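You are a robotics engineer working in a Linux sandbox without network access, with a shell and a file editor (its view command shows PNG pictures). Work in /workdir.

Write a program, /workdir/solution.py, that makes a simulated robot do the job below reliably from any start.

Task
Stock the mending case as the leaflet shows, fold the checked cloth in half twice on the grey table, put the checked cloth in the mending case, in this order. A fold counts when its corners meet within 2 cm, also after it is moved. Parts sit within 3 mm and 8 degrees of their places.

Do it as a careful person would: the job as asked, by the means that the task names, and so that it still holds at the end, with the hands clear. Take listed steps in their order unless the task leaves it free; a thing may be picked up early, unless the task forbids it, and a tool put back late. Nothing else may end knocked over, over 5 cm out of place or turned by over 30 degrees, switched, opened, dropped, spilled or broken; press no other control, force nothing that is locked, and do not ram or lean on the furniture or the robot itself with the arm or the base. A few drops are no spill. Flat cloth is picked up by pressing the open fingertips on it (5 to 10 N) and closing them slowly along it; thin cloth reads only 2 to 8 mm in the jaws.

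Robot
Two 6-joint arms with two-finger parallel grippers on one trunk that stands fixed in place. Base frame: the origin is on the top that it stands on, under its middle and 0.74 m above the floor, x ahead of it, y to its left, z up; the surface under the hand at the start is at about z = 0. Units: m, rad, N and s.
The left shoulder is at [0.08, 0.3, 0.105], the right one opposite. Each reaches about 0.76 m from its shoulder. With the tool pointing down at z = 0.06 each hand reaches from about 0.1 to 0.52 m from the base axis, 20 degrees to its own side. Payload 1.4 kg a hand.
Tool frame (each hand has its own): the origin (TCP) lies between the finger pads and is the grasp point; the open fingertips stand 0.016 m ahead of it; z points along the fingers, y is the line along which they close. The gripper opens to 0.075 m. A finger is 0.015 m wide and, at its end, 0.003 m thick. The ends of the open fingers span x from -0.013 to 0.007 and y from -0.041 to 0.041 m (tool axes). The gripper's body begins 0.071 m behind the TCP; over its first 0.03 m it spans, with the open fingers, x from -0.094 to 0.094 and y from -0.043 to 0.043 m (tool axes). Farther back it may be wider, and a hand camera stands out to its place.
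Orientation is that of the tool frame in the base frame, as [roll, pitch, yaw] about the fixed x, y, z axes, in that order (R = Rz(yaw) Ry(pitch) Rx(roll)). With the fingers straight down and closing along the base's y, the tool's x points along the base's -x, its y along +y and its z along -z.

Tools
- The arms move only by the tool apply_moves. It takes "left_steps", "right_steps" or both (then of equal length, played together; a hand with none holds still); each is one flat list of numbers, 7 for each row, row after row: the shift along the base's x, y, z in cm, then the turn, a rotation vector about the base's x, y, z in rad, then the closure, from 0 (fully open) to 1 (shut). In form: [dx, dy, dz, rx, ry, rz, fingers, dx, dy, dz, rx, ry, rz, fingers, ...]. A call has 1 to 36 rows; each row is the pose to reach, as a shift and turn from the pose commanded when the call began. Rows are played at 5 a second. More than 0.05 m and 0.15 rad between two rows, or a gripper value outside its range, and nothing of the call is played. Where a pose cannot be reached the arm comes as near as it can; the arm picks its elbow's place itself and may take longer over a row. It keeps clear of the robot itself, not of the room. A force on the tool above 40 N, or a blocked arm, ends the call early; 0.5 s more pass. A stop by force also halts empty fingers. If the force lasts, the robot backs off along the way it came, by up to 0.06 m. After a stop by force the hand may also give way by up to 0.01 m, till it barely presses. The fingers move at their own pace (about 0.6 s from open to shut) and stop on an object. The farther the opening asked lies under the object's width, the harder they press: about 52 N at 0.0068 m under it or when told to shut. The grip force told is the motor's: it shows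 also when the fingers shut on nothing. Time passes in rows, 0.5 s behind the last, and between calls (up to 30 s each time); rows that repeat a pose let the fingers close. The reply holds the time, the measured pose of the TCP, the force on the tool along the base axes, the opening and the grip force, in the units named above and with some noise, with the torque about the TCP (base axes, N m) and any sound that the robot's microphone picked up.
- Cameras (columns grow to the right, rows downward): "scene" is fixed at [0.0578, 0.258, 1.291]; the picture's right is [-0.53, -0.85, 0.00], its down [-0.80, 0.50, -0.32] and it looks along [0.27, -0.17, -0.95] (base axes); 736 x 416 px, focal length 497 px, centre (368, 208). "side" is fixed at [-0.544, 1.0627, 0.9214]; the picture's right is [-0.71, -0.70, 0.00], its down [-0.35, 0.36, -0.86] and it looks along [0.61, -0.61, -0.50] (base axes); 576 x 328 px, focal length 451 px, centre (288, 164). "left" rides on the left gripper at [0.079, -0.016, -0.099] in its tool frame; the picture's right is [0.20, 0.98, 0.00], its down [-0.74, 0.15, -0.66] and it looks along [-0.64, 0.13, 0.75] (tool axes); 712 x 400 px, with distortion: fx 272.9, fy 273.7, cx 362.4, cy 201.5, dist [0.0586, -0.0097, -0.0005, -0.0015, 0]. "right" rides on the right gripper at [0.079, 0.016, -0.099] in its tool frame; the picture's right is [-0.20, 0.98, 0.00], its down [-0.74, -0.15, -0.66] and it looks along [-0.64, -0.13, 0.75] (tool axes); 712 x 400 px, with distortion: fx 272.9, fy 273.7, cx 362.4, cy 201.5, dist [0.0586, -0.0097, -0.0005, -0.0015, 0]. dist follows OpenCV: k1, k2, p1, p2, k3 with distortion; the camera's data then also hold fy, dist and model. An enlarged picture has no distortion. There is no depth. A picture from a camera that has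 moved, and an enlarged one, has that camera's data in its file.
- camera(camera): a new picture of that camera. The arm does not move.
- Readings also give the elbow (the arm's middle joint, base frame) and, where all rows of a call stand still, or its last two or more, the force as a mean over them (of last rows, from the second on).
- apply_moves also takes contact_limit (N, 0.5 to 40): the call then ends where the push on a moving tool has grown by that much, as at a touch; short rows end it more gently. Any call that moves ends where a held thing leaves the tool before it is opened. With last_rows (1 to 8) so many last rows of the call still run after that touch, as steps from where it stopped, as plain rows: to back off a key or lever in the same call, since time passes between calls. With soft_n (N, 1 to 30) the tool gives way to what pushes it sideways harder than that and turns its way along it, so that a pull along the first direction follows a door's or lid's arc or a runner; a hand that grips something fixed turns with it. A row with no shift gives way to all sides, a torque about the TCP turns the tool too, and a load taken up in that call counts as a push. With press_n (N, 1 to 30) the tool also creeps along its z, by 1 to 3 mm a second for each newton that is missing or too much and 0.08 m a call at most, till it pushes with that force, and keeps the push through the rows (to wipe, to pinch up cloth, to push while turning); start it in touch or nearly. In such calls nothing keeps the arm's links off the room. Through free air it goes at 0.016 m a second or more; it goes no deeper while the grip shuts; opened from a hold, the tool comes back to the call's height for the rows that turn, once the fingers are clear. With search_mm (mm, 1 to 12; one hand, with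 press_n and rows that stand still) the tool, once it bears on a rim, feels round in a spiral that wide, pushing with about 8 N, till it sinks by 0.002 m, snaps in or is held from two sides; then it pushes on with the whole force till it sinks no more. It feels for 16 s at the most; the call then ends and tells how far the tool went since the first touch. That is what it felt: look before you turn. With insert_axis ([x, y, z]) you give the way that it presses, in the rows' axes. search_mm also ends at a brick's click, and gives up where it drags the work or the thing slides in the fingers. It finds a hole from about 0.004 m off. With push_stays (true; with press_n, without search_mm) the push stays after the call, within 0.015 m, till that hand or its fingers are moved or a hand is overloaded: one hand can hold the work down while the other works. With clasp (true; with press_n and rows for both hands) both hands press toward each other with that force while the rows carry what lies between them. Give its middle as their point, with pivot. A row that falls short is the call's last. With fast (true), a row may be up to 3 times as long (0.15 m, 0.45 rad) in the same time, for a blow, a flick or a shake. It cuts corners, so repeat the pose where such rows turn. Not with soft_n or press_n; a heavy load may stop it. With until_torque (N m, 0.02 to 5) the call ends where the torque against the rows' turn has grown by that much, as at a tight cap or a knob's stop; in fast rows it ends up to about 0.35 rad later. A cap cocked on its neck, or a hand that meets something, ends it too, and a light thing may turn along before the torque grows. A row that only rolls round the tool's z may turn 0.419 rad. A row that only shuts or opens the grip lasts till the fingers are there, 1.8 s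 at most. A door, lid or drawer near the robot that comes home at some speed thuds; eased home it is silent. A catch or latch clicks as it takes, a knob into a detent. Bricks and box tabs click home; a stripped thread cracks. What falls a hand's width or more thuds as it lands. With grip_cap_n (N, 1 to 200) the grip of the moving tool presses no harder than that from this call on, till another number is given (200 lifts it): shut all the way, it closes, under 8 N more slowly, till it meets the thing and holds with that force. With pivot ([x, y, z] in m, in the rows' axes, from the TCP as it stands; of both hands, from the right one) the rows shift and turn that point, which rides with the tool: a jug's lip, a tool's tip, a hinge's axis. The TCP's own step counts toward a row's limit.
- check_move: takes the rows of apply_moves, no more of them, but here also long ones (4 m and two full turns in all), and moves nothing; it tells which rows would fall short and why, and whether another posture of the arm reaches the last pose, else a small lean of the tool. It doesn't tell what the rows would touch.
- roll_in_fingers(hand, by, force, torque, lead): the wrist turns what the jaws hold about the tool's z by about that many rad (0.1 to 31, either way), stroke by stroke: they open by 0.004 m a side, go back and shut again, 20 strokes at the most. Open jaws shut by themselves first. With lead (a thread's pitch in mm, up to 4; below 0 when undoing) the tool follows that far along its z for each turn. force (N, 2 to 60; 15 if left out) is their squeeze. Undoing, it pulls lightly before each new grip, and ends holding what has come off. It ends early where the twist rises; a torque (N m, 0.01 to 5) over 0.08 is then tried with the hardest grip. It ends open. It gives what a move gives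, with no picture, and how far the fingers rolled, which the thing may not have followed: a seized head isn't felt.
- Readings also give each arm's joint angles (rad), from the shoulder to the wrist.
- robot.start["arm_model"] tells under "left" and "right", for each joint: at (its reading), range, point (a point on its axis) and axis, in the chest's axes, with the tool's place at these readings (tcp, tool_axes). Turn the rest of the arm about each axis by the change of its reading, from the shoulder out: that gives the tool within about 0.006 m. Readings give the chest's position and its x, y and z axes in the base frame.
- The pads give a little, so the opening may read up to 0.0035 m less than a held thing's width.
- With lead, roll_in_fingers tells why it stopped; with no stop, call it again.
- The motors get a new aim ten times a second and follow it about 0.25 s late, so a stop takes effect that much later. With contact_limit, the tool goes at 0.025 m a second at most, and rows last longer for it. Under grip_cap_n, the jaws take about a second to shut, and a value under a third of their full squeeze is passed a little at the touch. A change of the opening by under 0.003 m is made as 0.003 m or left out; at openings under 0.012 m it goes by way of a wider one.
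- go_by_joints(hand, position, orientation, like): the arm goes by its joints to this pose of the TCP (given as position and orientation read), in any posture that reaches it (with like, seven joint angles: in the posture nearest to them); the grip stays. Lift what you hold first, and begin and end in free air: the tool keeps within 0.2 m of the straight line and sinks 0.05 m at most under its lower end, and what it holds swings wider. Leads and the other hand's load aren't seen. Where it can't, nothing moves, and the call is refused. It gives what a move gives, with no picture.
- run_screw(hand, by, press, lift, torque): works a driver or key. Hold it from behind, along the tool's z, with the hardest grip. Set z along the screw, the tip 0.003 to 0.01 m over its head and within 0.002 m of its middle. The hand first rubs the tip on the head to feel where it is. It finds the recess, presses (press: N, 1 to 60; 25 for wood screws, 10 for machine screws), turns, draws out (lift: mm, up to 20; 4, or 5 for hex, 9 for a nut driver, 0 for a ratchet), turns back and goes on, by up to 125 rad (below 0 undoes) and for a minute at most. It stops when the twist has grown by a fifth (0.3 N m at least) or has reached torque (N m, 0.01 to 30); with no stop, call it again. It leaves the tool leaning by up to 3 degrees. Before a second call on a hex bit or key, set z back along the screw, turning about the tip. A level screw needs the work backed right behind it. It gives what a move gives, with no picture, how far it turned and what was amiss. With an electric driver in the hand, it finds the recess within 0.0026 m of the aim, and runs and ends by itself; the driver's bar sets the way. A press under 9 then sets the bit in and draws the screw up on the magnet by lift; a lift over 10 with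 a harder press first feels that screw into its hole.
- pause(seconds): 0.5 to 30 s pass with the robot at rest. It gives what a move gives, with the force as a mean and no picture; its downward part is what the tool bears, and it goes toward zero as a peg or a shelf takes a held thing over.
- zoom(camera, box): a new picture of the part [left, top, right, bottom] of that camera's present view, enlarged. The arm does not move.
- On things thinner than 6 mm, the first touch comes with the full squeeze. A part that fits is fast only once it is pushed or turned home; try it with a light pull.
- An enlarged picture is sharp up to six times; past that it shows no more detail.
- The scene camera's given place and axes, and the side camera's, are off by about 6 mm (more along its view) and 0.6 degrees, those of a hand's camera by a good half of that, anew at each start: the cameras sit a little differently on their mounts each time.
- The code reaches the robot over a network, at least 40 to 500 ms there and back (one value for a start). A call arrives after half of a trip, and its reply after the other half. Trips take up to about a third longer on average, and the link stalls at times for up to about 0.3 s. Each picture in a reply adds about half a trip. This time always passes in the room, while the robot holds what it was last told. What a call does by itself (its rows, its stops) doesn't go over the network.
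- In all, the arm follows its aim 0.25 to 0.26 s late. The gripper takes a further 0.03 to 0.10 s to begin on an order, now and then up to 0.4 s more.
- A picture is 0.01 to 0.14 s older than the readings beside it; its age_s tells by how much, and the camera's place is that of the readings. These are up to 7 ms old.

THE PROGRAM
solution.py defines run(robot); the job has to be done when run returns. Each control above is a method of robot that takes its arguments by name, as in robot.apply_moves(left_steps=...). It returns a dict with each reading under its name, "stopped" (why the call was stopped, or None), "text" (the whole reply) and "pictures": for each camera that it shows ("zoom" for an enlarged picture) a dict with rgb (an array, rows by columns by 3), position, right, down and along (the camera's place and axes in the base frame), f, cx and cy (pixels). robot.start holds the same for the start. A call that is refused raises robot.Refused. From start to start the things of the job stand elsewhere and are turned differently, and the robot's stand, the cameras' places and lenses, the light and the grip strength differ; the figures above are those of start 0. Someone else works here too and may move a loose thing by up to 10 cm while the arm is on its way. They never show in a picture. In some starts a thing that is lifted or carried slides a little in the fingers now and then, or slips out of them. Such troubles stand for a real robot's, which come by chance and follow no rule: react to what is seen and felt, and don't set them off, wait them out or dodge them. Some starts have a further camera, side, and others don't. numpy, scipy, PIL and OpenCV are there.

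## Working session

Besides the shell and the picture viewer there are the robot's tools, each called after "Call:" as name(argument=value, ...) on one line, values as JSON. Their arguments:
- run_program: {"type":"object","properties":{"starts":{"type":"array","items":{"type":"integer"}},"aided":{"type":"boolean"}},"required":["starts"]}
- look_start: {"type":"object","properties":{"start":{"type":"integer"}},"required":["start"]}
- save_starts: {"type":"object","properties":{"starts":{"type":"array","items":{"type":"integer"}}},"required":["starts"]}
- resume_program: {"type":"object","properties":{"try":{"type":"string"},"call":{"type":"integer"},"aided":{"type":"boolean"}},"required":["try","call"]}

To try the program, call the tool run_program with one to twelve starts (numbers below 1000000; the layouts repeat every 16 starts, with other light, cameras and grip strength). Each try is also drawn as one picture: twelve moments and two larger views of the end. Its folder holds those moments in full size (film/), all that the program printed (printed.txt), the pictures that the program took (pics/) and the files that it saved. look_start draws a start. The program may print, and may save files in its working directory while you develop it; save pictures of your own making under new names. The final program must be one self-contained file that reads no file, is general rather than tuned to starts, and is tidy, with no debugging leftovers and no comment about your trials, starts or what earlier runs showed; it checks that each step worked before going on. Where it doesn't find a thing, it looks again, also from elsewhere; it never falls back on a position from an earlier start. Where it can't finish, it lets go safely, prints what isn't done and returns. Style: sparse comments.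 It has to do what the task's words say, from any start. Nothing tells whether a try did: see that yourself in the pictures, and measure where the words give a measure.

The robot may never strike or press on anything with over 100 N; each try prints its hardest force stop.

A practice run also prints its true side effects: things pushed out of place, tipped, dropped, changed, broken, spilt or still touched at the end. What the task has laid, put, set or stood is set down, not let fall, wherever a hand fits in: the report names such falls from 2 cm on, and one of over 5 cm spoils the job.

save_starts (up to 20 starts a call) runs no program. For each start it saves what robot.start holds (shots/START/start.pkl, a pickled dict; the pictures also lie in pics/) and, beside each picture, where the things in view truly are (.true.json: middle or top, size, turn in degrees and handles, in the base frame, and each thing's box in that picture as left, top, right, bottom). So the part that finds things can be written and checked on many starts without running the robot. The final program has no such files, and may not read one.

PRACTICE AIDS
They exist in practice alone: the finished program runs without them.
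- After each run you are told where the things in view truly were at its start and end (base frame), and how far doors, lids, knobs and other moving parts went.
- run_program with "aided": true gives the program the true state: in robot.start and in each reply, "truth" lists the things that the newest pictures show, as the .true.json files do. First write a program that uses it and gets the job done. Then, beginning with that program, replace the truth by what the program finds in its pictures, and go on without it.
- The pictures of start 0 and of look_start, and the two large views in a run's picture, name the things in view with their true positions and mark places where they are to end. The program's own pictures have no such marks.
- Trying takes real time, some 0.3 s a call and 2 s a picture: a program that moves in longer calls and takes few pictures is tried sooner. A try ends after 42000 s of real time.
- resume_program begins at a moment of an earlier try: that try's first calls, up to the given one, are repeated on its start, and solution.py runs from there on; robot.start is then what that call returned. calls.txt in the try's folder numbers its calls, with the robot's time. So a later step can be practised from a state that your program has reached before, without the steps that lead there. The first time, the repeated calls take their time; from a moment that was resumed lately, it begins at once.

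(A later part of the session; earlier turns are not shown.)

```bash
cd /workdir && cat src/5_robot.py && cat src/8_run.py && cat t96.py
```

```text
# --------------------------------------------------------------- the robot

PLAY = np.array([.003, .0015, .0015, .005, .005, .005])
STIFFNESS = np.array([80, 80, 80, 10, 10, 10])
QUIVER = np.array([.004, .012, -.011, .011, .005, 0])
BULK = np.array([[-.005, 0, -.012, .045], [-.04, 0, -.065, .065], [-.044, 0, -.13, .04],
                 [.03, 0, -.11, .025], [.088, 0, -.11, .035]])


def picture_frame(picture):
    axes = np.array([picture['right'], picture['down'], picture['along']]).T
    return pose(picture['position'], Rotation.from_matrix(axes).as_matrix())


def screened(points, eye, centres, radii):
    """Which points lie behind any of the balls."""
    along = unit(points - eye) @ (centres - eye).T
    aside = norm(centres - eye) ** 2 - along ** 2
    return ((aside < radii ** 2) & (along > 0) & (along < norm(points - eye)[:, None])).any(1)


class Camera:
    def __init__(self, rig, name):
        self.rig, self.name = rig, name
        picture = rig.call('camera', camera=name)['pictures'][name]
        self.frame, self.size = picture_frame(picture), np.array(picture['rgb'].shape[1::-1])
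        self.focal, self.centre = picture['f'], np.array([picture['cx'], picture['cy']])
        self.cast = tint(grey_of(picture['rgb'])) - TABLE_TINT

    def pixels(self, local):
        return self.centre + self.focal * local[..., :2] / np.maximum(local[..., 2:], .005)

    def take(self, frame, screens, points=None):
        """A view of the points, or of all that the camera sees, and the frame given with it."""
        middle = half = self.size / 2
        if points is not None:
            pixels = np.clip(self.pixels(apply(inverse(frame), points)), 0, self.size)
            half = half * max((np.ptp(pixels, axis=0) / self.size).max(), 1 / 6)
            middle = np.clip((pixels.min(0) + pixels.max(0)) / 2, half, self.size - half)
        box = np.r_[middle - half, middle + half].round().astype(int).tolist()
        picture = self.rig.call('zoom', camera=self.name, box=box)['pictures']['zoom']
        view = View(picture['rgb'], picture['f'], (picture['cx'], picture['cy']), frame, self.cast, screens)
        return view, picture_frame(picture)


class Arm:
    """One arm. Poses are true ones; only aim, the commanded pose, is in the motors' terms."""

    def __init__(self, rig, side):
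        self.rig, self.room, self.side, self.root = rig, rig.room, side, ROOTS[side]
        self.camera = Camera(rig, side)
        self.take_reading()
        self.aim = self.read_pose
        self.mount = self.given_mount = inverse(self.aim) @ self.camera.frame
        self.offsets = np.zeros(6)
        self.opening = OPEN
        self.held, self.halted = None, False
        self.mirror = np.array([1, 1 if side == 'right' else -1, 1, 1])

    def read(self, key):
        return np.array(self.rig.reading[f'{self.side}_{key}'], float)

    def take_reading(self):
        self.read_pose = pose(self.read('position'), Rotation.from_euler('xyz', self.read('orientation')).as_matrix())

    def read_joints(self):
        return backward(ROOTS[self.side], self.read_pose)

    def true_joints(self, read_pose):
        joints = backward(ROOTS[self.side], read_pose) + self.offsets
        return joints + sag(joints)

    @property
    def joints(self):
        return self.true_joints(self.read_pose)

    @property
    def tool(self):
        return forward(self.root, self.joints)

    @property
    def goal(self):
        return forward(self.root, self.true_joints(self.aim))

    @property
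    def gap(self):
        return float(self.read('finger_gap'))

    @property
    def other(self):
        return self.rig.left if self is self.rig.right else self.rig.right

    def outward(self, point):
        return unit(flat(point - place(self.root)))

    def reaches(self, tools, margin=.015):
        return in_range(backward(self.root, tools) - self.offsets, margin)

    def aim_for(self, tools):
        joints = backward(self.root, np.array(tools))
        return forward(ROOTS[self.side], joints - sag(joints - sag(joints)) - self.offsets)

    def look(self, points=None):
        fingers = [[[x, side * (self.gap / 2 + y), z] for x, z in FINGER for y in (0, finger_thickness(z))]
                   for side in (1, -1)]
        body = grid([-.098, 0], [-.06, .06], [-.064, -.09])
        screens = [apply(inverse(self.mount), corners) for corners in (*fingers, body)]
        view, given = self.camera.take(self.tool @ self.mount, screens, points)
        self.read_pose = given @ inverse(self.given_mount)
        view.frame = self.tool @ self.mount
        keep(view, self.camera)  #D
        return view

    def bulk(self, joints):
        """Centres and radii of a few large balls that hold the whole arm."""
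        sets = (*LINK_BALLS, BULK)
        centres = [apply(frame, balls[:, :3]) for frame, balls in zip(links(self.root, joints), sets)]
        return np.concatenate(centres, -2), np.vstack(sets)[:, 3]

    def apart(self, joints, other_joints):
        (mine, radii), (theirs, _) = self.bulk(joints), self.other.bulk(other_joints)
        return (norm(mine[..., None, :] - theirs[..., None, :, :]) - radii - radii[:, None]).min((-1, -2))

    def clearance(self, tools, gap=None, held=None, without=None, alone=False):
        """The least room round the arm at each tool pose; -1 where it is out of reach."""
        joints = backward(self.root, np.array(tools))
        reached = in_range(joints - self.offsets)
        room = np.full(len(joints), -1.)
        if not reached.any():
            return room
        frames = links(self.root, joints[reached])
        hand = np.vstack([finger_balls(max(self.gap, self.opening) if gap is None else gap),
                          HAND_BALLS * self.mirror])
        if held is not None:
            hand = np.vstack([hand, held.balls()])
        sets = (*LINK_BALLS, hand)
        points = np.concatenate([apply(frame, balls[:, :3]) for frame, balls in zip(frames, sets)], 1)
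        around = np.minimum(self.room.distance(points, without), points[..., 2] + .004) - np.vstack(sets)[:, 3]
        near = [around.min(1), self_clearance(self.side, joints[reached], hand),
                self_clearance(self.side, joints[reached] - self.offsets, hand) - .002]
        if not alone:
            near.append(self.apart(joints[reached], self.other.joints))
        room[reached] = np.min(near, 0)
        return room

    def sweep(self, stops):
        """Closely spaced tool poses on a way through the stops along which the joints turn evenly."""
        way = [stops[:1]]
        for start, end in zip(stops, stops[1:]):
            first, last = backward(self.root, np.array([start, end]))
            count = int((abs(last - first) * [.4, .4, .4, .3, .2, .13]).sum() / .012) + 2
            tools = forward(self.root, np.linspace(first, last, count))
            tools[:, 2, 3] = np.maximum(tools[:, 2, 3], np.linspace(start[2, 3], end[2, 3], count))
            way.append(tools[1:])
        return np.concatenate(way)

    def raised(self, tool, height):
        """A reachable pose above the tool, leaning out or drawn in where it has to be."""
        outward = self.outward(place(tool))
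        choices = np.array([nudged(tool, np.r_[height * Z - pull * outward, lean * np.cross(outward, Z)])
                            for pull in (0, .02, .05, .1) for lean in (0, .15, .3, .5, .8)])
        return next(iter(choices[self.reaches(choices, .03)]), tool)

    def ways(self, start, end):
        yield [start, end]
        for height in (.05, .07, .09, .11, .13, .16, .2):
            yield [start, *(self.raised(tool, max(height - tool[2, 3], 0)) for tool in (start, end)), end]
        ends = backward(self.root, np.array([start, end]))
        for spread in np.linspace(.1, .7, 120):
            first, last = forward(self.root, ends + self.rig.random.normal(0, spread, (2, 6)) * [1, 1, 1, 1, .3, 1])
            yield [start, self.raised(first, .04), self.raised(last, .04), end]

    def travel(self, end, margin=.014):
        """Go to a pose through free air."""
        start = self.tool
        at_ends = self.clearance([start, end], held=self.held)
        at_ends = np.maximum(at_ends * (at_ends > -1), [-.06, -.01]) - .002
        for stops in self.ways(start, end):
            if (self.clearance(stops[1:], held=self.held) < min(0, *at_ends)).any():
                continue
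            way = self.sweep(stops)
            gone = np.r_[0, np.cumsum(norm(np.diff(place(way), axis=0)))]
            needed = np.minimum(margin, np.minimum(at_ends[0] + .15 * gone, at_ends[1] + .15 * (gone[-1] - gone)))
            if (self.clearance(way, held=self.held) >= needed)[gone > .004].all() and self.rig.allows({self: paced(way)}):
                return self.follow(paced(way))
        raise Trouble(f'the {self.side} arm has no free way')

    def steps(self, aims, openings):
        turns = rotvec(aims @ inverse(self.aim))
        for last, turn in zip(turns, turns[1:]):
            if norm(turn - last) > PI:
                turn -= 2 * PI * unit(turn)
        rows = np.c_[100 * (place(aims) - place(self.aim)), turns, np.clip(1 - openings / OPEN, 0, 1)]
        return {f'{self.side}_steps': rows.ravel().tolist()}

    def follow(self, tools, openings=None, **options):
        return self.rig.play({self: (tools, openings)}, **options)

    def glide(self, end, step=.015, **options):
        return self.follow(line(self.goal, end, step) + [end], **options)

    def withdraw(self, distance=.055):
        """Draw the hand back along its fingers, or lift it where that is out of reach."""
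        end = backed(self.goal, distance)
        free = self.reaches(end, 0) and self.rig.allows({self: [end]})
        self.glide(end if free else self.raised(self.goal, distance), .01)

    def quiver(self, tools, strengths):
        """Follow the poses with a small shake of all joints, which cancels their friction."""
        shake = np.outer(strengths * (-1) ** np.arange(len(tools)), QUIVER)
        self.follow([*forward(self.root, backward(self.root, np.array(tools)) + shake), tools[-1], tools[-1]])

    def settle(self, end, step=.015):
        way = line(self.goal, end, step)
        self.quiver(way + [end] * 8, np.r_[np.zeros(len(way)), np.linspace(1.9, .5, 8)])

    def pressing(self, tool, force, push=0 * Z):
        """The pose to command so that the soft joints press the fingertips down with this force, and push them aside."""
        joints = backward(self.root, tool)
        levers = (tip(forward(self.root, joints + 1e-4 * np.eye(6))) - tip(tool)) / 1e-4
        return forward(self.root, joints + levers @ (push - force * Z) / STIFFNESS)

    def leaning(self, tools):
        """The poses, smoothly leant outward about the fingertips where they are out of reach."""
        leans, rows = np.arange(0, 1.2, .03), np.arange(len(tools))
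        axes = np.cross(self.outward(tip(np.array(tools))), Z)
        needed = np.array([leans[self.reaches(swung(tool, np.outer(leans, axis)), .04).argmax()]
                           for tool, axis in zip(tools, axes)])
        needed = (needed - .05 * abs(rows[:, None] - rows)).max(1)
        return [swung(tool, lean * axis) for tool, lean, axis in zip(tools, needed, axes)]

    def set_opening(self, opening, rows=2, **options):
        start = min(self.gap, OPEN) if self.opening < self.gap - .002 else self.opening
        openings = np.r_[np.linspace(start, opening, rows + 1)[1:], opening, opening]
        return self.follow([self.goal] * len(openings), openings, **options)

    def retake_aim(self):
        """Command the present pose anew: pressing and stops leave the commanded one uncertain."""
        self.aim, self.halted = self.read_pose, False
        with suppress(Trouble):
            self.rig.call('go_by_joints', hand=self.side, position=self.read('position').tolist(),
                          orientation=self.read('orientation').tolist(), like=self.read('joint angles').tolist())

    def viewpoints(self, target, distances, count=400, margin=.02):
        """Free tool poses from which the camera has the target in front of the fingers."""
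        draw = self.rig.random.uniform
        yaw = heading(self.outward(target)) + draw(-1.9, 1.9, count) * draw(.2, 1, count)
        tilts = rot(draw(-.4, .4, (count, 3)) * [1, 1, 0])
        matrices = tilts @ hand_down(yaw, draw(-.35, .35, count))
        sight = place(self.mount) + np.outer(draw(*distances, count), self.mount[:3, :3] @ unit(Z - .33 * Y))
        tools = pose(target - (matrices @ sight[..., None])[..., 0], matrices)
        return tools[self.clearance(tools, held=self.held) > margin]

    def sees(self, tools, points):
        """Which points the camera has in view, beside the fingers, at each tool pose."""
        shares = self.camera.pixels(apply(inverse(tools @ self.mount), points)) / self.camera.size
        across, down = abs(shares[..., 0] - .5), shares[..., 1]
        return (across < .45) & (down > .06) & (down < .38 + across)

    def effort(self, tools):
        return abs(backward(self.root, tools) - self.joints) @ [1, 1, .7, .5, .5, .3]

    def gets_to(self, tool):
        try:
            self.travel(tool)
        except Trouble:
            if self.halted:
                if self.held:
                    raise
                self.retake_aim()
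            return False
        return True

    def go_to_any(self, tools):
        if not any(map(self.gets_to, tools[:8])):
            raise Trouble(f'the {self.side} arm cannot get there')

    def stand_aside(self, points):
        """Leave the scene camera's sight of the points, and the room above them."""
        joints = np.array([[swing, *posture, 0, 0] for swing in span(1.8, .15) for posture in
                           ((-.5, .15, -.6), (-.9, .35, -.45), (-.3, -.3, -.7), (.1, .1, -.9))])
        tools = np.concatenate([[self.tool], forward(self.root, joints)])
        tools = tools[self.clearance(tools, held=self.held) > .03]
        eyes = place(self.rig.scene.frame), points.mean(0) + 9 * Z
        hidden = [sum(screened(points, eye, centres, radii + spare).mean() for eye, spare in zip(eyes, (.015, .08)))
                  for centres, radii in map(self.bulk, backward(self.root, tools))]
        tools = tools[np.argsort(np.array(hidden) + .002 * self.effort(tools))]
        if len(tools) and self.effort(tools[0]) > .01:
            self.go_to_any(tools)

    def calibrate(self, sightings):
        """Fit joint offsets, camera mount and root to pairs of joint readings and camera frames."""
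        readings, cameras = map(np.array, zip(*sightings))
        doubt = np.r_[[.04] * 6, [.004] * 3, [.006] * 3, .02, .02, .005, .012, .012, 1e-4]

        def model(unknown):
            return unknown[:6], nudged(self.given_mount, unknown[6:12]), nudged(ROOTS[self.side], unknown[12:])

        def misses(shares):
            offsets, mount, root = model(shares * doubt)
            miss = backward(root, cameras @ inverse(mount)) - readings - offsets - sag(readings + offsets)
            miss = np.nan_to_num(miss / PLAY, nan=50)
            return np.r_[(miss / (1 + (norm(miss)[:, None] / 6) ** 2) ** .4).ravel(), shares]
        fit = least_squares(misses, np.zeros(18))
        self.offsets, self.mount, self.root = model(fit.x * doubt)
        dev('calibrated', self.side, fit.x * doubt * 1000, 'rms', np.sqrt((fit.fun[:-18].reshape(-1, 6) ** 2).mean(0)) * PLAY * 1000, level=1 if len(sightings) > 8 else 2)  #D


def strides(way, step, turn):
    """How many such steps or turns lie between each pose and the next."""
    return np.maximum(norm(np.diff(place(way), axis=0)) / step, norm(rotvec(way[1:] @ inverse(way[:-1]))) / turn)


def paced(way):
    """Rows along closely spaced poses, slow at both ends."""
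    gone = np.r_[0, np.cumsum(strides(way, .035, .12) + 1e-9)]
    count = int(gone[-1]) + 4
    speeds = np.minimum(np.minimum(np.arange(count) + 1, count - np.arange(count)), 4)
    marks = np.interp(np.cumsum(speeds) / speeds.sum() * gone[-1], gone, np.arange(len(way)))
    places = np.array([np.interp(marks, np.arange(len(way)), axis) for axis in place(way).T]).T
    turns = Slerp(np.arange(len(way)), Rotation.from_matrix(way[:, :3, :3]))(marks)
    return [*pose(places, turns.as_matrix()), way[-1]]


class Rig:
    """The robot with its arms and cameras."""

    def __init__(self, robot):
        self.robot, self.reading, self.room, self.arms = robot, robot.start, Room(), ()
        self.random = np.random.default_rng(0)
        self.scene = Camera(self, 'scene')
        self.left, self.right = self.arms = Arm(self, 'left'), Arm(self, 'right')

    def call(self, control, **arguments):
        try:
            reply = getattr(self.robot, control)(**arguments)
        except self.robot.Refused as refusal:
            dev('REFUSED', control, str(refusal))  #D
            raise Trouble(f'the robot refused {control}: {refusal}') from None
        if 'right_position' in reply:
            self.reading = reply
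            for arm in self.arms:
                arm.take_reading()
        note_call(self, control, arguments, reply)  #D
        return reply

    def allows(self, ways):
        """Whether the robot's own check passes the hands' lists of poses."""
        steps = {}
        for arm, tools in ways.items():
            tools = np.array(tools)[np.unique(np.linspace(0, len(tools) - 1, 30).astype(int))]
            steps.update(arm.steps(arm.aim_for(tools), np.full(len(tools), arm.opening)))
        text = self.call('check_move', **steps)['text']
        dev('check', text[:200], level=2 if 'fall short' in text else 3)  #D
        return 'fall short' not in text

    def play(self, plans, **options):
        """Play poses and openings, given for each arm that moves."""
        ways = {arm: np.array([arm.goal, *tools]) for arm, (tools, _) in plans.items()}
        splits = 1 + np.max([strides(way, .045, .14) for way in ways.values()], 0).astype(int)
        rows, count = {}, splits.sum()
        for arm, (_, openings) in plans.items():
            tools = [tool for ends in zip(ways[arm], ways[arm][1:], splits) for tool in line(*ends[:2], 1, PI, ends[2])]
            if np.isnan(backward(arm.root, np.array(tools))).any():
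                raise Trouble(f'the {arm.side} arm is too short')
            dev_room(arm, tools)  #D
            rows[arm] = arm.aim_for(tools), np.repeat(np.broadcast_to(arm.opening if openings is None else openings, len(splits)), splits)
        for some in np.array_split(np.arange(count), -(-count // 24)):
            steps = {}
            for arm, (aims, openings) in rows.items():
                steps.update(arm.steps(aims[some], openings[some]))
            reply = self.call('apply_moves', **steps, **options)
            short, fault = 'out of reach' in reply['text'], None
            for arm, (aims, openings) in rows.items():
                arm.aim, arm.opening = aims[some[-1]], openings[some[-1]]
                if reply['stopped'] or short and norm(place(arm.aim) - place(arm.read_pose)) > .015:
                    arm.aim, arm.halted = arm.read_pose, True
                    fault = reply['stopped'] or f'the {arm.side} arm fell short'
            if fault:
                raise Stopped(fault)

    def carry(self, ways, step=.012, opening=None):
        """Move the hands in step through their lists of poses."""
        rows = {arm: [arm.goal] for arm in ways}
        for stops in zip(*ways.values()):
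            count = max(len(line(rows[arm][-1], stop, step, .07)) for arm, stop in zip(ways, stops))
            for arm, stop in zip(ways, stops):
                rows[arm] += line(rows[arm][-1], stop, 1, PI, count)
        self.play({arm: (arm.leaning(tools[1:] + tools[-1:]), opening) for arm, tools in rows.items()})

    def look(self, points=None):
        """A view from the scene camera with the arms masked out."""
        screens = [ring(centre, radius, 10)[0] for arm in self.arms for centres, radii in [arm.bulk(arm.joints)]
                   for centre, radius in zip(apply(inverse(self.scene.frame), centres), radii)]
        view, _ = self.scene.take(self.scene.frame, screens, points)
        keep(view, self.scene)  #D
        return view


def varied(arm, tools, seen):
    """The tool poses, first those whose posture differs most from the postures seen."""
    joints = backward(arm.root, tools)
    novelty = np.min([norm((joints - old) * [1.5, 1.5, 1, 1, 1.5, .45]) for old in seen], 0)
    return tools[np.argsort(.12 * arm.effort(tools) - novelty)]


def calibrate_on_case(arm, centre):
    """Calibrate an arm on views of the case, taken from all over the area round centre."""
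    case, draw = arm.room.case, arm.rig.random.uniform
    board = apply(case, grid([0, .06], [-.1, 0, .1], [BOARD]))
    sightings, postures = [], []
    arm.set_opening(.015)
    for _ in range(22):
        places = centre + draw([-.15, -.18, .125 if len(sightings) < 3 else .105], [.15, .18, .19], (2500, 3))
        yaws = heading(board.mean(0) + .1 * arm.outward(centre) - places) + draw(-2, 2, 2500)
        tools = pose(places, rot(draw(-.4, .4, (2500, 3)) * [1, 1, 0]) @ hand_down(yaws, draw(-.3, .7, 2500)))
        tools = tools[arm.sees(tools, board).all(1)]
        tools = tools[arm.clearance(tools) > .035]
        arm.go_to_any(varied(arm, tools, postures) if postures else tools[np.argsort(arm.effort(tools))])
        postures.append(arm.joints)
        view = arm.look(apply(case, rectangle(-.05, .3, .14, 0)) if len(sightings) > 2 else None)
        camera = fit_case(view, spot_case(view, case) if len(sightings) < 5 else case, .008)
        if camera is not None:
            sightings.append((arm.read_joints(), case @ camera))
            arm.calibrate(sightings)
        if len(sightings) == 11:
            break
    if len(sightings) < 5:
        raise Trouble(f'the {arm.side} hand does not see the case well enough')


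def learn_room(rig):
    """Find table, leaflet and case, and calibrate the scene camera and both arms on the case."""
    room = rig.room

    def find_furniture(view):
        (room.table, _), (leaflet, merit) = find_table(view), find_leaflet(view)
        room.leaflet = leaflet if merit > .35 else None
        dev('table', place(room.table), 'leaflet', place(leaflet), merit)  #D

    find_furniture(rig.look())
    for sideways in (-.25, 0, -.45, .25):
        area = grid(np.linspace(.18, .55, 8), sideways + span(.24, .04), [0])
        for arm in rig.arms:
            arm.stand_aside(area)
        overview = rig.look()
        room.case = find_case(overview)
        if room.case is not None:
            break
    else:
        raise Trouble('the mending case was not found')
    from_scene = fit_case(rig.look(apply(room.case, rectangle(-.05, .32, .14, 0))), room.case, .006)
    if from_scene is not None:
        seen = rig.scene.frame @ inverse(from_scene)
        room.case = pose(place(room.case), rot(heading(seen[:3, 0]) * Z))
        overview.frame = rig.scene.frame = room.case @ from_scene
    find_furniture(overview)
    calibrate_on_case(rig.left, apply(room.case, [.06, .34, 0]))
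    rig.left.stand_aside(grid(np.linspace(.1, .55, 8), np.linspace(-.4, .35, 12), [0]))
    calibrate_on_case(rig.right, apply(room.case, [.07, -.05, 0]))
    # So far all frames share the scene camera's error.
    error = np.mean([place(arm.root) - place(ROOTS[arm.side]) for arm in rig.arms], 0)
    for frame in (room.case, room.table, room.leaflet, rig.scene.frame, rig.left.root, rig.right.root):
        if frame is not None:
            frame[:2, 3] -= error[:2]


def follow_case(rig):
    """Look whether the case has been moved; if so, what it holds has moved with it."""
    room = rig.room
    area = apply(room.case, grid(np.linspace(-.03, .3, 8), span(.14, .035), [0]))
    with suppress(Trouble):
        for arm in rig.arms:
            arm.stand_aside(area)
    view = rig.look(area + .8 * (area - area.mean(0)))
    camera = fit_case(view, room.case, .002, room.parts)
    if camera is None:
        shift, _ = best_fitting(lambda frames: case_likeness(view, room.case @ frames),
                                (span(.112, .007), span(.112, .007), span(.5, .05)), (span(.008, .002), span(.008, .002), span(.05, .01)))
        view.frame = room.case @ inverse(room.case @ shift) @ view.frame
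        camera = fit_case(view, room.case, .006, room.parts)
    if camera is not None:
        seen = rig.scene.frame @ inverse(camera)
        motion = pose(flat(place(seen)), rot(heading(seen[:3, 0]) * Z)) @ inverse(room.case)
        dev('NOTE case moved', norm(apply(motion, area) - area).max() * 1000)  #D
        if norm(apply(motion, area) - area).max() > .006:
            for part in room.parts:
                if room.grounded(part.foot)[2] > 0:
                    part.foot = apply(motion, part.foot)
            room.case = motion @ room.case
    else: dev('NOTE case not fitted')  #D


# ----------------------------------------------------------------- the job

def run(robot):
    rig = Rig(robot)
    ahead, faults = ['stock the case', 'fold the cloth twice', 'put the cloth in the case'], []
    try:
        learn_room(rig)
        faults += Stocker(rig).stock_all()
        ahead.pop(0)
        folder = Folder(rig)
        save_state(folder, rig, 'stocked')  #D
        for step in (folder.fold_twice, folder.stow):
            folder.persist(step)
            ahead.pop(0)
        if folder.sheet.folds(.025, .85) != 2:
            faults.append('the corners of the folded cloth may not meet within 2 cm')
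    except SETBACKS as trouble:
        faults.append(f'{", ".join(ahead)} ({trouble})')
    dev('END', faults)  #D
    print('Not done: ' + '; '.join(faults) if faults else 'Done.')
"""t96.py: table, leaflet, case on all saved starts"""
from devlib import *
import devlib; devlib.VERB=0
from multiprocessing import Pool
def one(i):
    rig=shot_rig(i); v=rig.look(); tab,case,leaf=layout(i); t0=time.time()
    t,m=find_table(v); l,ml=find_leaflet(v)
    seen=v.shows(v.project(case+grid(np.linspace(-.02,.29,12),span(.11,.022),[.01]))).mean()
    c=find_case(v)
    return i,v.eye,norm(place(t)-tab),m,norm((apply(l,[.06,0,0])-leaf)[:2]),ml,seen,None if c is None else norm(apply(c,[.3,0,0])-case-[.3,0,0])+norm(place(c)-case),time.time()-t0
with Pool(2) as p: R=p.map(one,[int(a) for a in sys.argv[1:]] or SHOTS)
for r in R:
    if r[2]>.03 or r[4]>.03 or r[5]<.5 or (r[7] or 0)>.05 or (r[7] is None and r[6]>.7) or sys.argv[1:]: print(r[0],r[1].round(2),'table %.3f %.2f leaf %.3f %.2f case seen %.2f'%r[2:7],r[7])
print(len(R),'table merit',np.percentile([r[3] for r in R],[0,5,50]),'found',sum(r[7] is not None for r in R),'t',np.mean([r[-1] for r in R]))
E=np.array([r[1] for r in R]); print(E.min(0),E.max(0))
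```

```bash
cd /workdir && cat devlib.py | head -120; ls runs/165_start322 runs/165_start322/pics runs/165_start324/pics | head -60
```

```text
import glob,pickle,json,sys,time
from mont import mont
def dev(*a,level=1,**k):
    if level<=VERB: print(*[np.round(x,4) if isinstance(x,(np.ndarray,float,np.floating)) else x for x in a])
VERB=1
for f in sorted(glob.glob('/workdir/src/[0-9]*.py')): exec(compile(open(f).read(),f,'exec'))
np.set_printoptions(precision=4,suppress=True,linewidth=200)
def picframe(p): return pose(p['position'],Rotation.from_matrix(np.array([p['right'],p['down'],p['along']]).T).as_matrix())
def shot(i,name='scene'):
    p=pickle.load(open(f'/workdir/shots/{i}/start.pkl','rb'))['pictures'][name]; rgb=p['rgb']
    if 'dist' in p:
        K=np.array([[p['f'],0,p['cx']-.5],[0,p['fy'],p['cy']-.5],[0,0,1]]); K2=K.copy(); K2[1,1]=p['f']; rgb=cv2.undistort(rgb,K,p['dist'],None,K2)
    return View(rgb,p['f'],(p['cx'],p['cy']),picframe(p),tint(grey_of(rgb))-TABLE_TINT)
def truth(i):
    T={}
    for j in range(i%16,36,16):
      for f in glob.glob(f'/workdir/shots/{j}/pics/*.true.json'):
        for t in json.load(open(f))['things']: T[(t['name'],tuple(t.get('centre',t.get('top'))))]=t
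    return list(T.values())
def bgr(v): return np.ascontiguousarray(v.rgb[...,::-1].astype(np.uint8))
def dots(im,uv,col=(0,255,0),r=0):
    for u,v in uv.reshape(-1,2):
        if 0<=u<im.shape[1]-1 and 0<=v<im.shape[0]-1: cv2.circle(im,(int(round(u)),int(round(v))),r,col,-1)
    return im
def truecase(i):
    tr=[t for t in truth(i) if t['name']=='mending case' and 'top' in t][0]['top']; return pose([tr[0]-.18,tr[1],0])
def trueparts(i):
    T=[t for t in json.load(open(f'/workdir/v/parts.json'))[str(i%16)].items()]
    return {k:np.array(v+[0.]) for k,v in T}
def fingers_in_camera(gap,mount=CAMERA):
    return [apply(inverse(mount),[[x,s*(gap/2+t),z] for x,z in FINGER for t in (0,finger_thickness(z))]) for s in (1,-1)]
def picview(f,cast=None,gap=.075):
    p=json.load(open(f[:-4]+'.json')); rgb=cv2.imread(f)[...,::-1]
    if 'dist' in p:
        K=np.array([[p['f'],0,p['cx']-.5],[0,p['fy'],p['cy']-.5],[0,0,1]]); K2=K.copy(); K2[1,1]=p['f']; rgb=cv2.undistort(rgb,K,np.array(p['dist']),None,K2)
    return View(rgb,p['f'],(p['cx'],p['cy']),picframe(p),tint(grey_of(rgb))-TABLE_TINT if cast is None else cast,fingers_in_camera(gap) if gap is not None else ())

def runviews(run):
    """views of a run: list of dicts with .view loaded lazily"""
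    d=glob.glob(f'/workdir/runs/{run}')[0]; out=[]
    with open(d+'/views.pkl','rb') as f:
        while True:
            try: out.append(pickle.load(f))
            except EOFError: break
    fs=sorted(glob.glob(d+'/pics/*_zoom.png'),key=lambda f:int(f.split('/')[-1].split('_')[0]))
    if len(fs)!=len(out): print('pictures',len(fs),'views',len(out))
    for m,f in zip(out[::-1],fs[::-1]): m['file']=f
    return out
def load(m): return View(cv2.imread(m['file'])[...,::-1],m['focal'],m['centre'],m['frame'],m['cast'],m['screens'])
def state(f):
    import io
    class U(pickle.Unpickler):
        def persistent_load(self, name): return globals()[name]
    return U(open('/workdir/runs/'+f,'rb')).load()
def keep(*a): pass
def note_call(*a): pass
def shot_rig(i):
    start=pickle.load(open(f'/workdir/shots/{i}/start.pkl','rb'))
    class R:
        class Refused(Exception): pass
        def camera(s,camera): return dict(pictures=start['pictures'])
        def zoom(s,camera,box): return dict(pictures=dict(zoom=start['pictures'][camera]))
        def check_move(s,**k): return dict(text='')
    r=R(); r.start=start; return Rig(r)
_T={}
def layout(i):
    if i%16 not in _T:
        t=truth(i); g=lambda n,k:np.array([x for x in t if x['name']==n and k in x][0][k])
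        lf=[x for x in t if 'leaflet' in x['name']][0]
        _T[i%16]=g('grey table','top'),g('mending case','top')-[.18,0,.005],np.array(lf.get('centre',lf.get('middle')))
    return _T[i%16]
SHOTS=sorted(int(f.split('/')[-1]) for f in glob.glob('/workdir/shots/*'))
runs/165_start322:
calls.txt
film
film.png
log.txt
pics
printed.txt
solution.py
views.pkl

runs/165_start322/pics:
000_left.json
000_left.png
000_right.json
000_right.png
000_scene.json
000_scene.png
000_side.json
000_side.png
001_scene.json
001_scene.png
002_left.json
002_left.png
003_right.json
003_right.png
004_zoom.json
004_zoom.png
008_zoom.json
008_zoom.png
012_zoom.json
012_zoom.png
018_zoom.json
018_zoom.png
022_zoom.json
022_zoom.png

runs/165_start324/pics:
000_left.json
000_left.png
000_right.json
000_right.png
000_scene.json
000_scene.png
000_side.json
000_side.png
001_scene.json
001_scene.png
002_left.json
002_left.png
003_right.json
003_right.png
004_zoom.json
004_zoom.png
```

```bash
cd /workdir && cat > t97.py <<'E'
from devlib import *
ims=[]
for i in map(int,sys.argv[1:]):
    rig=shot_rig(i); v=rig.look(); tab,case,leaf=layout(i)
    t,m=find_table(v)
    im=bgr(v); pts,_=border(rectangle(-.4,.4,.6,0),50)
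    dots(im,v.project(apply(t,pts)),(0,0,255),1); dots(im,v.project(pts+tab*[1,1,0]),(0,255,0),1)
    im[v.free<.5]//=2
    cv2.putText(im,str(i),(5,20),0,.7,(0,255,255),2)
    ims.append(cv2.resize(im,(640,360)))
while len(ims)%3: ims.append(0*ims[0])
cv2.imwrite('v/a.png',np.vstack([np.hstack(ims[i:i+3]) for i in range(0,len(ims),3)]))
E
python3 t97.py 324 420 486 15 322 417 451 468 482; python3 - <<'E'
import sys; sys.path.insert(0,'/workdir')
from devlib import *
for i in range(16): print(i,*layout(i))
E
```

```text
0 [0.348 0.08  0.   ] [ 0.261 -0.142  0.   ] [0.647 0.203 0.143]
1 [ 0.298 -0.07   0.   ] [ 0.211 -0.292  0.   ] [0.614 0.014 0.143]
2 [ 0.298 -0.17   0.   ] [ 0.211 -0.392  0.   ] [ 0.613 -0.023  0.143]
3 [ 0.298 -0.17   0.   ] [ 0.211 -0.392  0.   ] [0.614 0.011 0.143]
4 [ 0.298 -0.17   0.   ] [ 0.211 -0.392  0.   ] [ 0.611 -0.083  0.143]
5 [0.348 0.08  0.   ] [ 0.261 -0.142  0.   ] [0.662 0.301 0.143]
6 [0.348 0.08  0.   ] [ 0.261 -0.142  0.   ] [0.666 0.253 0.143]
7 [ 0.298 -0.17   0.   ] [ 0.211 -0.392  0.   ] [ 0.61  -0.077  0.143]
8 [ 0.298 -0.02   0.   ] [ 0.211 -0.242  0.   ] [0.611 0.156 0.143]
9 [ 0.348 -0.12   0.   ] [ 0.261 -0.342  0.   ] [0.66  0.069 0.143]
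10 [ 0.348 -0.02   0.   ] [ 0.261 -0.242  0.   ] [0.666 0.09  0.143]
11 [ 0.298 -0.17   0.   ] [ 0.211 -0.392  0.   ] [ 0.611 -0.036  0.143]
12 [0.348 0.08  0.   ] [ 0.261 -0.142  0.   ] [0.664 0.196 0.143]
13 [ 0.298 -0.07   0.   ] [ 0.211 -0.292  0.   ] [0.613 0.055 0.143]
14 [0.348 0.08  0.   ] [ 0.261 -0.142  0.   ] [0.674 0.284 0.143]
15 [0.348 0.08  0.   ] [ 0.261 -0.142  0.   ] [0.659 0.2   0.143]
```

View /workdir/v/a.png

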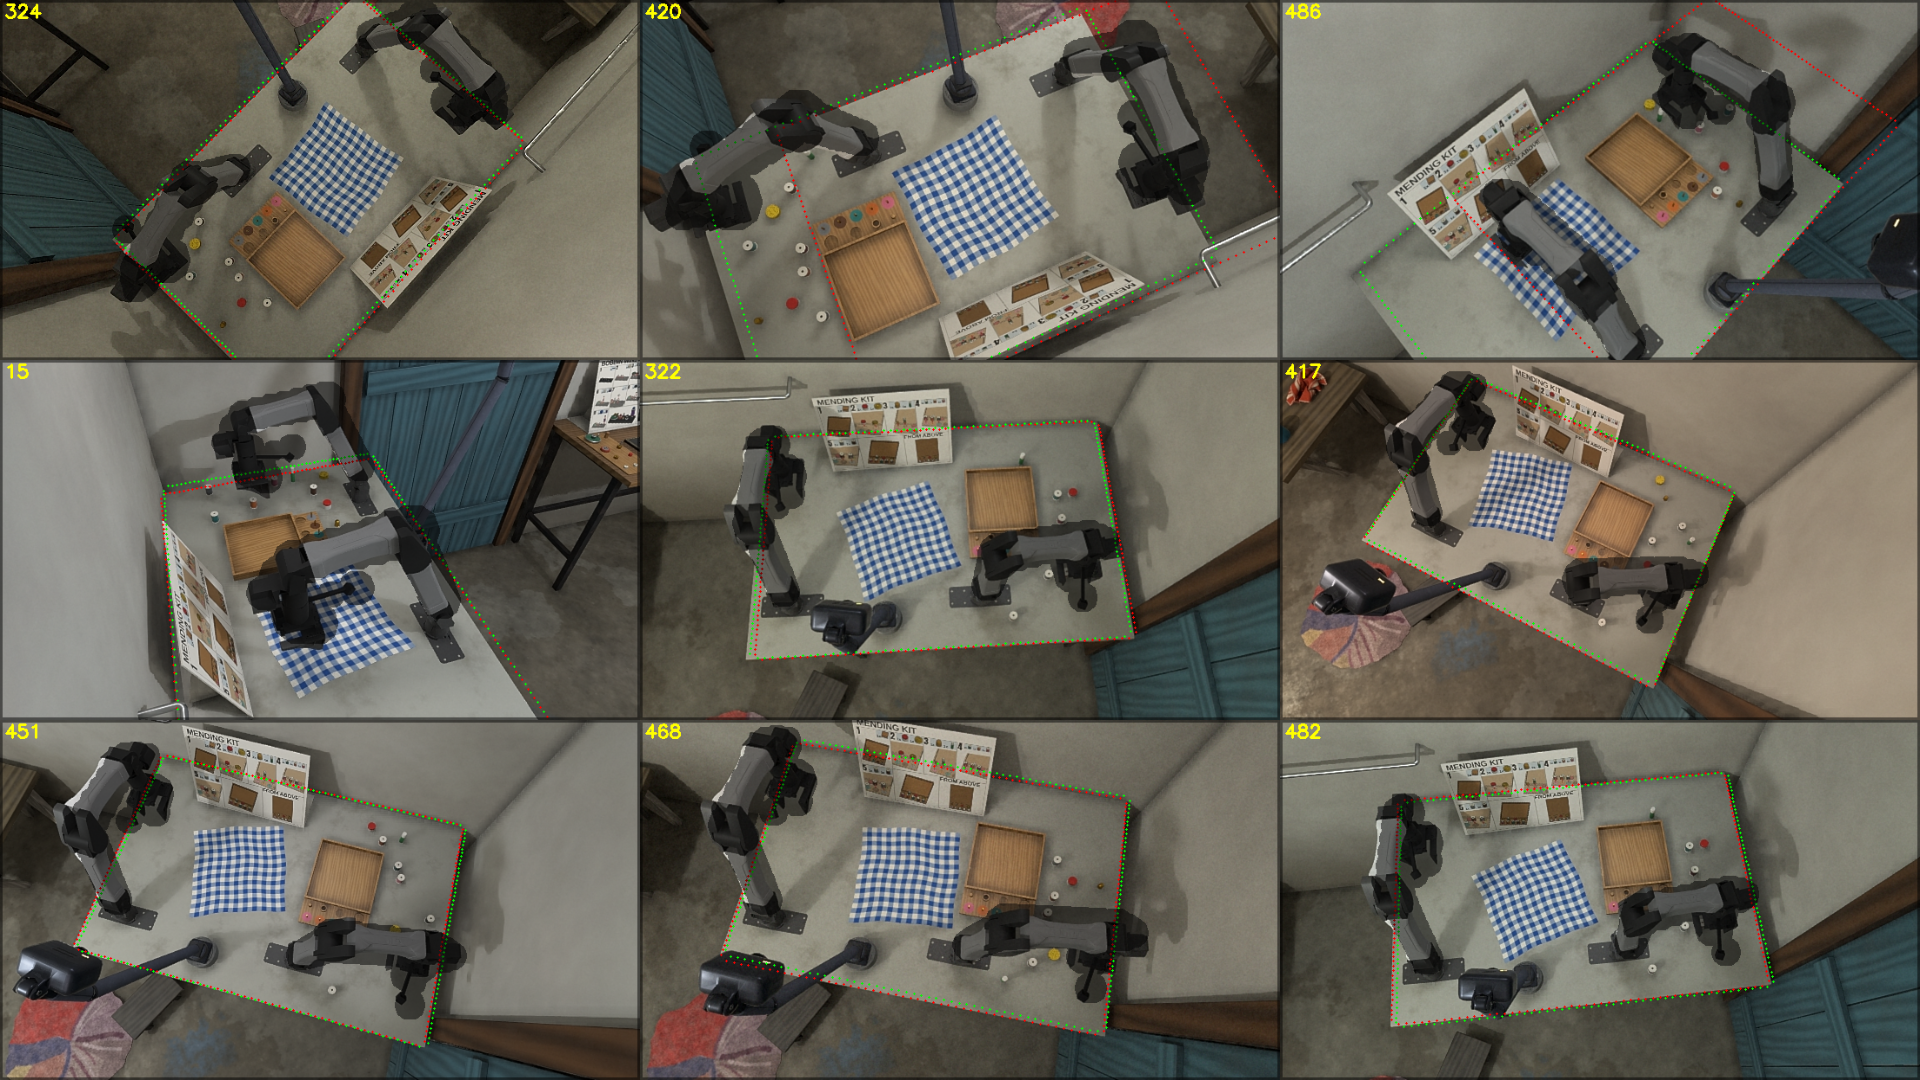

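```bash
cd /workdir && sed -n 1,203p src/1_geometry.py
```

```text
"""Stock the mending case, fold the checked cloth twice and lay it in the case."""
from contextlib import suppress
from functools import cached_property, partial
from itertools import product

import cv2
import numpy as np
from scipy.optimize import least_squares, linear_sum_assignment
from scipy.spatial.transform import Rotation, Slerp

PI = np.pi
X, Y, Z = np.eye(3)


class Trouble(Exception):
    """A step did not work."""


class Stopped(Trouble):
    """The robot broke off a move."""


# A pose or a search that has no solution shows as a ValueError or an IndexError.
SETBACKS = Trouble, ValueError, IndexError


# ---------------------------------------------------------------- geometry

def norm(v):
    return np.linalg.norm(v, axis=-1)


def unit(v):
    return v / np.maximum(norm(v), 1e-9)[..., None]


def rot(vector):
    return Rotation.from_rotvec(vector).as_matrix()


def rotvec(matrix):
    return Rotation.from_matrix(matrix[..., :3, :3]).as_rotvec()


def pose(position, matrix=np.eye(3)):
    position = np.asarray(position, float)
    frame = np.zeros(np.broadcast_shapes(position.shape[:-1], matrix.shape[:-2]) + (4, 4))
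    frame[..., :3, :3], frame[..., :3, 3], frame[..., 3, 3] = matrix[..., :3, :3], position, 1
    return frame


def place(frame):
    return frame[..., :3, 3]


def apply(frame, points):
    points = np.asarray(points, float)
    if frame.ndim == 2:
        return points @ frame[:3, :3].T + place(frame)
    return points @ frame[:, :3, :3].swapaxes(1, 2) + place(frame)[:, None]


def inverse(frame):
    return np.linalg.inv(frame)


def shifted(frame, by):
    return pose(by) @ frame


def backed(tools, distance):
    return tools @ pose(-distance * Z)


def nudged(frame, change):
    return pose(place(frame) + change[:3], rot(change[3:6]) @ frame[:3, :3])


def flat(v):
    return v * [1, 1, 0]


def heading(v):
    return np.arctan2(v[..., 1], v[..., 0])


def grid(*axes):
    return np.stack(np.meshgrid(*axes, indexing='ij'), -1).reshape(-1, len(axes)).astype(float)


def span(reach, step):
    return np.arange(-round(reach / step), round(reach / step) + 1) * step


def line(start, end, step=.02, turn=.1, rows=1):
    """Poses on the straight way from start (left out) to end."""
    change = np.r_[place(end) - place(start), rotvec(end @ inverse(start))]
    rows = int(np.ceil(max(norm(change[:3]) / step, norm(change[3:]) / turn, rows)))
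    return [nudged(start, change * (i + 1) / rows) for i in range(rows)]


# -------------------------------------------------------------- kinematics

ROOTS = {'left': pose([.06, .3, .105]), 'right': pose([.06, -.3, .105])}
DOWN = np.diag([-1., 1., -1.])
WRIST = np.array([-.044, 0, -.1663])
CAMERA = pose([.078, .017, -.0997], rot([-.5154, -.632, 1.6906]))
TIP = .016
OPEN = .075
LOWER = np.array([-2.583, -1.536, -1.536, -3.107, -1.536, -2.059])
UPPER = np.array([2.583, 2.059, 1.483, -.035, 1.536, 2.059])


def hand_down(yaw, lean=0.):
    """Fingers down, camera looking along yaw; a positive lean points them ahead."""
    return rot(np.multiply.outer(yaw, Z)) @ rot(-np.multiply.outer(lean, Y)) @ DOWN


def tip(tools):
    return place(tools) + TIP * tools[..., :3, 2]


def at_tip(points, matrices):
    return backed(pose(points, matrices), TIP)


def swung(tool, turns):
    """The tool turned about its fingertips."""
    return at_tip(tip(tool), rot(turns) @ tool[:3, :3])


def links(root, joints):
    """Frames of upper arm, forearm, wrist and tool for rows of joint angles."""
    def turn(i, axis):
        return rot(np.multiply.outer(joints[..., i], axis))
    upper = root @ pose(0 * Z, turn(0, Z)) @ pose([.02, 0, 0], turn(1, Y))
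    fore = upper @ pose([0, 0, .264], turn(2, Y))
    wrist = fore @ pose([.245, 0, .06], turn(3, Y))
    tool = wrist @ pose([0, 0, -.074], turn(4, -X) @ turn(5, -Z) @ DOWN) @ pose(-WRIST)
    return upper, fore, wrist, tool


def forward(root, joints):
    return links(root, joints)[3]


def backward(root, tool):
    """Joint angles for tool poses; NaN where the arm is too short."""
    tool = inverse(root) @ tool
    wrist = place(tool) + tool[..., :3, :3] @ WRIST
    swing = heading(wrist)
    rest = rot(-np.multiply.outer(swing, Z)) @ tool[..., :3, :3] @ DOWN
    pitch = np.arctan2(rest[..., 0, 2], rest[..., 2, 2])
    bend = np.arcsin(np.clip(rest[..., 1, 2], -1, 1))
    roll = -np.arctan2(rest[..., 1, 0], rest[..., 1, 1])
    out = norm(flat(wrist)) - .02 + .074 * np.sin(pitch)
    up = wrist[..., 2] + .074 * np.cos(pitch)
    fore = np.hypot(.245, .06)
    cosine = (out ** 2 + up ** 2 - .264 ** 2 - fore ** 2) / (2 * .264 * fore)
    fold = np.where(abs(cosine) < 1, np.arccos(np.clip(cosine, -1, 1)), np.nan)
    shoulder = np.arctan2(out, up) - np.arctan2(fore * np.sin(fold), .264 + fore * np.cos(fold))
    elbow = fold - np.arctan2(.245, .06)
    return np.stack([swing, shoulder, elbow, pitch - shoulder - elbow, bend, roll], -1)


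def sag(joints):
    """How far the joints give under the arm's weight, unseen by the motors."""
    upper, fore, hand = np.cumsum(joints[..., 1:4], -1).T
    wrist = -1.42 * np.sin(hand)
    elbow = wrist + 1.28 * np.sin(fore) + 4.38 * np.cos(fore)
    return np.array([elbow + 7.44 * np.sin(upper), elbow, wrist]).T * [.0008, .0008, .009] @ np.eye(6)[1:4]


def in_range(joints, margin=.015):
    bent = joints[..., 2] > -1.15 + 2 * margin
    return ((joints > LOWER + margin) & (joints < UPPER - margin)).all(-1) & bent


def finger_thickness(z):
    return np.interp(z, [-.055, -.014, TIP], [.028, .007, .003])


FINGER = np.array([[.007, -.066], [.007, TIP], [-.005, TIP], [-.049, -.027], [-.097, -.049],
                   [-.097, -.066]])


def finger_balls(gap):
    """Balls (x, y, z, radius) along the rims of both fingers, in the tool frame."""
    rim = np.vstack([np.linspace(a, b, int(norm(b - a) / .007) + 1, endpoint=False)
                     for a, b in zip(FINGER[:-1], FINGER[1:])])
    inset = np.c_[np.clip(rim[:, 0], -.094, .0055), np.minimum(rim[:, 1], TIP - .0015)]
    return np.array([[x, side * (gap / 2 + y), z, .0015] for x, z in inset for side in (1, -1)
                     for y in (.0015, finger_thickness(z) - .0015)])


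HAND_BALLS = np.vstack([
    grid(np.linspace(-.083, -.005, 4), np.linspace(-.038, .038, 4), [-.079], [.015]),
    grid([-.044], [0], [-.11, -.14, -.166], [.036]),
    grid(np.linspace(0, .065, 6), [.013], [-.112], [.008]),
    [[.091, .019, -.111, .019]]])
LINK_BALLS = (grid([0], [0], np.linspace(0, .264, 9), [.042]),
              np.linspace([0, 0, .03, .05], [.245, 0, .06, .04], 7),
              np.array([[.045, 0, -.074, .042], [.07, 0, -.074, .032], [.035, 0, -.03, .035]]))
```

```bash
cd /workdir && cp -r src old/src_v14 && cat > e.py <<'E'
from ed import *
between('2_vision.py','def find_case(view):','def spot_case','''def find_case(view):
    """The likeliest rough frame for the case anywhere on the table, and its likeness."""
    spots = grid(np.arange(-.1, .75, .008), np.arange(-.85, .85, .008), [BOARD])
    clues = [(name + ' disc', SEATS[name][1] * Y, .006) for name in ('teal', 'pink')] + [('wood', TRAY_MIDDLE, .1)]
    states = []
    for colour, centre, radius in clues:
        pixels = view.project(spots[:, None] + ring(0 * Z, radius, 12)[0])
        strength = lookup(view.colour(colour) * view.free, pixels).mean(1)
        for spot, yaw in product(spots[np.argsort(-strength)[:40]], span(PI, .07)):
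            states.append(flat(spot - rot(yaw * Z) @ centre) + yaw * Z)
    best = states[case_likeness(view, planar(np.array(states))).argmax()]
    frames = planar(best + grid(span(.012, .002), span(.012, .002), span(.08, .02)))
    merit = case_likeness(view, frames)
    dev('case likeness', merit.max())  #D
    return frames[merit.argmax()], merit.max()


''')
between('3_room.py','def find_table(view):','def find_leaflet','''def find_table(view, standing):
    """The table's frame; the given points lie over it."""
    points, tangents = border(rectangle(-TABLE_HALF[0], TABLE_HALF[0], TABLE_HALF[1], 0), 40)
    inward = np.cross(Z, tangents)
    foreign = (1 - view.colour('table')) * view.free

    def merit(frames):
        rims = [np.multiply(*alignment(view, apply(frames, points + k * inward), tangents)) for k in span(.008, .004)]
        along = np.reshape(rims, (len(rims), len(frames), -1, 10)).mean(3).max(0).mean(1)
        bare = 1 - lookup(foreign, view.project(apply(frames, points + .04 * inward))).mean(1)
        beyond = np.maximum(abs(apply(inverse(frames), flat(standing))) - TABLE_HALF - .03, 0)
        return along + bare - 5 * beyond.max((1, 2))
    return best_fitting(merit, (np.arange(.15, .4, .008), span(.24, .008), [0]),
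                        (span(.008, .002), span(.008, .002), span(.015, .005)))


''')
sub('2_vision.py',"""    'wood': (.26""","""    'table': (*TABLE_TINT, .15, .2, .6, 5),
    'wood': (.26""")
E
cat ed.py; python3 e.py; cat > t96.py <<'E'
"""t96.py: table, leaflet, case on all saved starts"""
from devlib import *
import devlib; devlib.VERB=0
from multiprocessing import Pool
def one(i):
    rig=shot_rig(i); v=rig.look(); tab,case,leaf=layout(i); t0=time.time()
    hands=np.array([place(a.tool) for a in rig.arms])
    t,m=find_table(v,hands if HANDS else hands*0+[.2,0,0]); l,ml=find_leaflet(v)
    seen=v.shows(v.project(case+grid([-.01,.01],span(.1,.011),[.01]))).mean()
    c,mc=find_case(v)
    return i,v.eye,norm(place(t)-tab),m,norm((apply(l,[.06,0,0])-leaf)[:2]),ml,seen,norm(apply(c,[.3,0,0])-case-[.3,0,0])+norm(place(c)-case),mc,(abs(hands-tab)-TABLE_HALF)[:,:2].max(),time.time()-t0
HANDS=0
with Pool(2) as p: R=p.map(one,[int(a) for a in sys.argv[1:]] or SHOTS)
for r in R:
    if r[2]>.03 or r[4]>.03 or r[5]<.5 or (r[7]>.06 and r[8]>.35) or sys.argv[1:]: print(r[0],r[1].round(2),'table %.3f %.2f leaf %.3f %.2f case seen %.2f err %.3f merit %.2f'%r[2:9])
A=np.array([r[2:] for r in R])
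print(len(R),'table err',np.percentile(A[:,0],[50,90,100]),'t',A[:,-1].mean(),'hands beyond',np.sort(A[:,-2])[-5:])
ok=A[:,5]<.06
for lo,hi in ((-1,.2),(.2,.5),(.5,.8),(.8,.95),(.95,1)):
    s=(A[:,4]>lo)&(A[:,4]<=hi); print(lo,hi,s.sum(),'ok',(s&ok).sum(),np.sort(A[s&ok,6]).round(2)[:12],'false',np.sort(A[s&~ok,6]).round(2))
E
python3 t96.py
```

```text
def sub(f,a,b,n=1):
    p='/workdir/src/'+f; s=open(p).read(); assert s.count(a)>=1,(f,a[:60]); assert n==0 or s.count(a)==n,(f,a[:60],s.count(a)); open(p,'w').write(s.replace(a,b))
def between(f,a,b,new):
    """replace from a up to (not including) b; b=None: to the end"""
    p='/workdir/src/'+f; s=open(p).read(); assert s.count(a)==1,(f,a,s.count(a)); i=s.index(a); j=len(s) if b is None else s.index(b,i+1); open(p,'w').write(s[:i]+new+s[j:])
2 [ 0.52 -0.25  1.32] table 0.030 1.48 leaf 0.030 0.89 case seen 1.00 err 0.049 merit 0.95
15 [0.57 0.89 1.  ] table 0.039 1.32 leaf 0.017 1.08 case seen 0.55 err 0.080 merit 0.41
408 [-0.    0.32  1.3 ] table 0.032 1.45 leaf 0.017 1.05 case seen 1.00 err 0.045 merit 0.89
411 [-0.02 -0.18  1.34] table 0.025 1.59 leaf 0.033 1.04 case seen 0.53 err 0.045 merit 0.56
420 [ 0.53 -0.24  1.32] table 0.033 1.41 leaf 0.014 0.90 case seen 1.00 err 0.056 merit 0.96
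446 [ 0.19 -0.44  1.6 ] table 0.022 1.82 leaf 0.033 1.02 case seen 0.74 err 0.042 merit 0.53
460 [0.05 0.11 1.33] table 0.035 1.74 leaf 0.039 1.13 case seen 1.00 err 0.059 merit 0.93
467 [0.03 0.03 1.29] table 0.038 1.42 leaf 0.022 1.18 case seen 1.00 err 0.040 merit 0.92
474 [-0.01  0.31  1.27] table 0.022 1.46 leaf 0.033 1.05 case seen 1.00 err 0.051 merit 0.85
483 [-0.01  0.15  1.26] table 0.026 1.50 leaf 0.031 1.18 case seen 1.00 err 0.035 merit 0.88
150 table err [0.0141 0.0245 0.0394] t 1.0371909093856813 hands beyond [-0.0271 -0.0271 -0.027  -0.027  -0.027 ]
-1 0.2 2 ok 2 [0.37 0.41] false []
0.2 0.5 6 ok 6 [0.38 0.43 0.45 0.48 0.48 0.52] false []
0.5 0.8 20 ok 19 [0.42 0.52 0.52 0.53 0.53 0.53 0.53 0.54 0.54 0.54 0.55 0.56] false [0.41]
0.8 0.95 2 ok 2 [0.71 0.78] false []
0.95 1 120 ok 120 [0.5  0.59 0.63 0.66 0.69 0.69 0.71 0.72 0.72 0.73 0.75 0.75] false []
```

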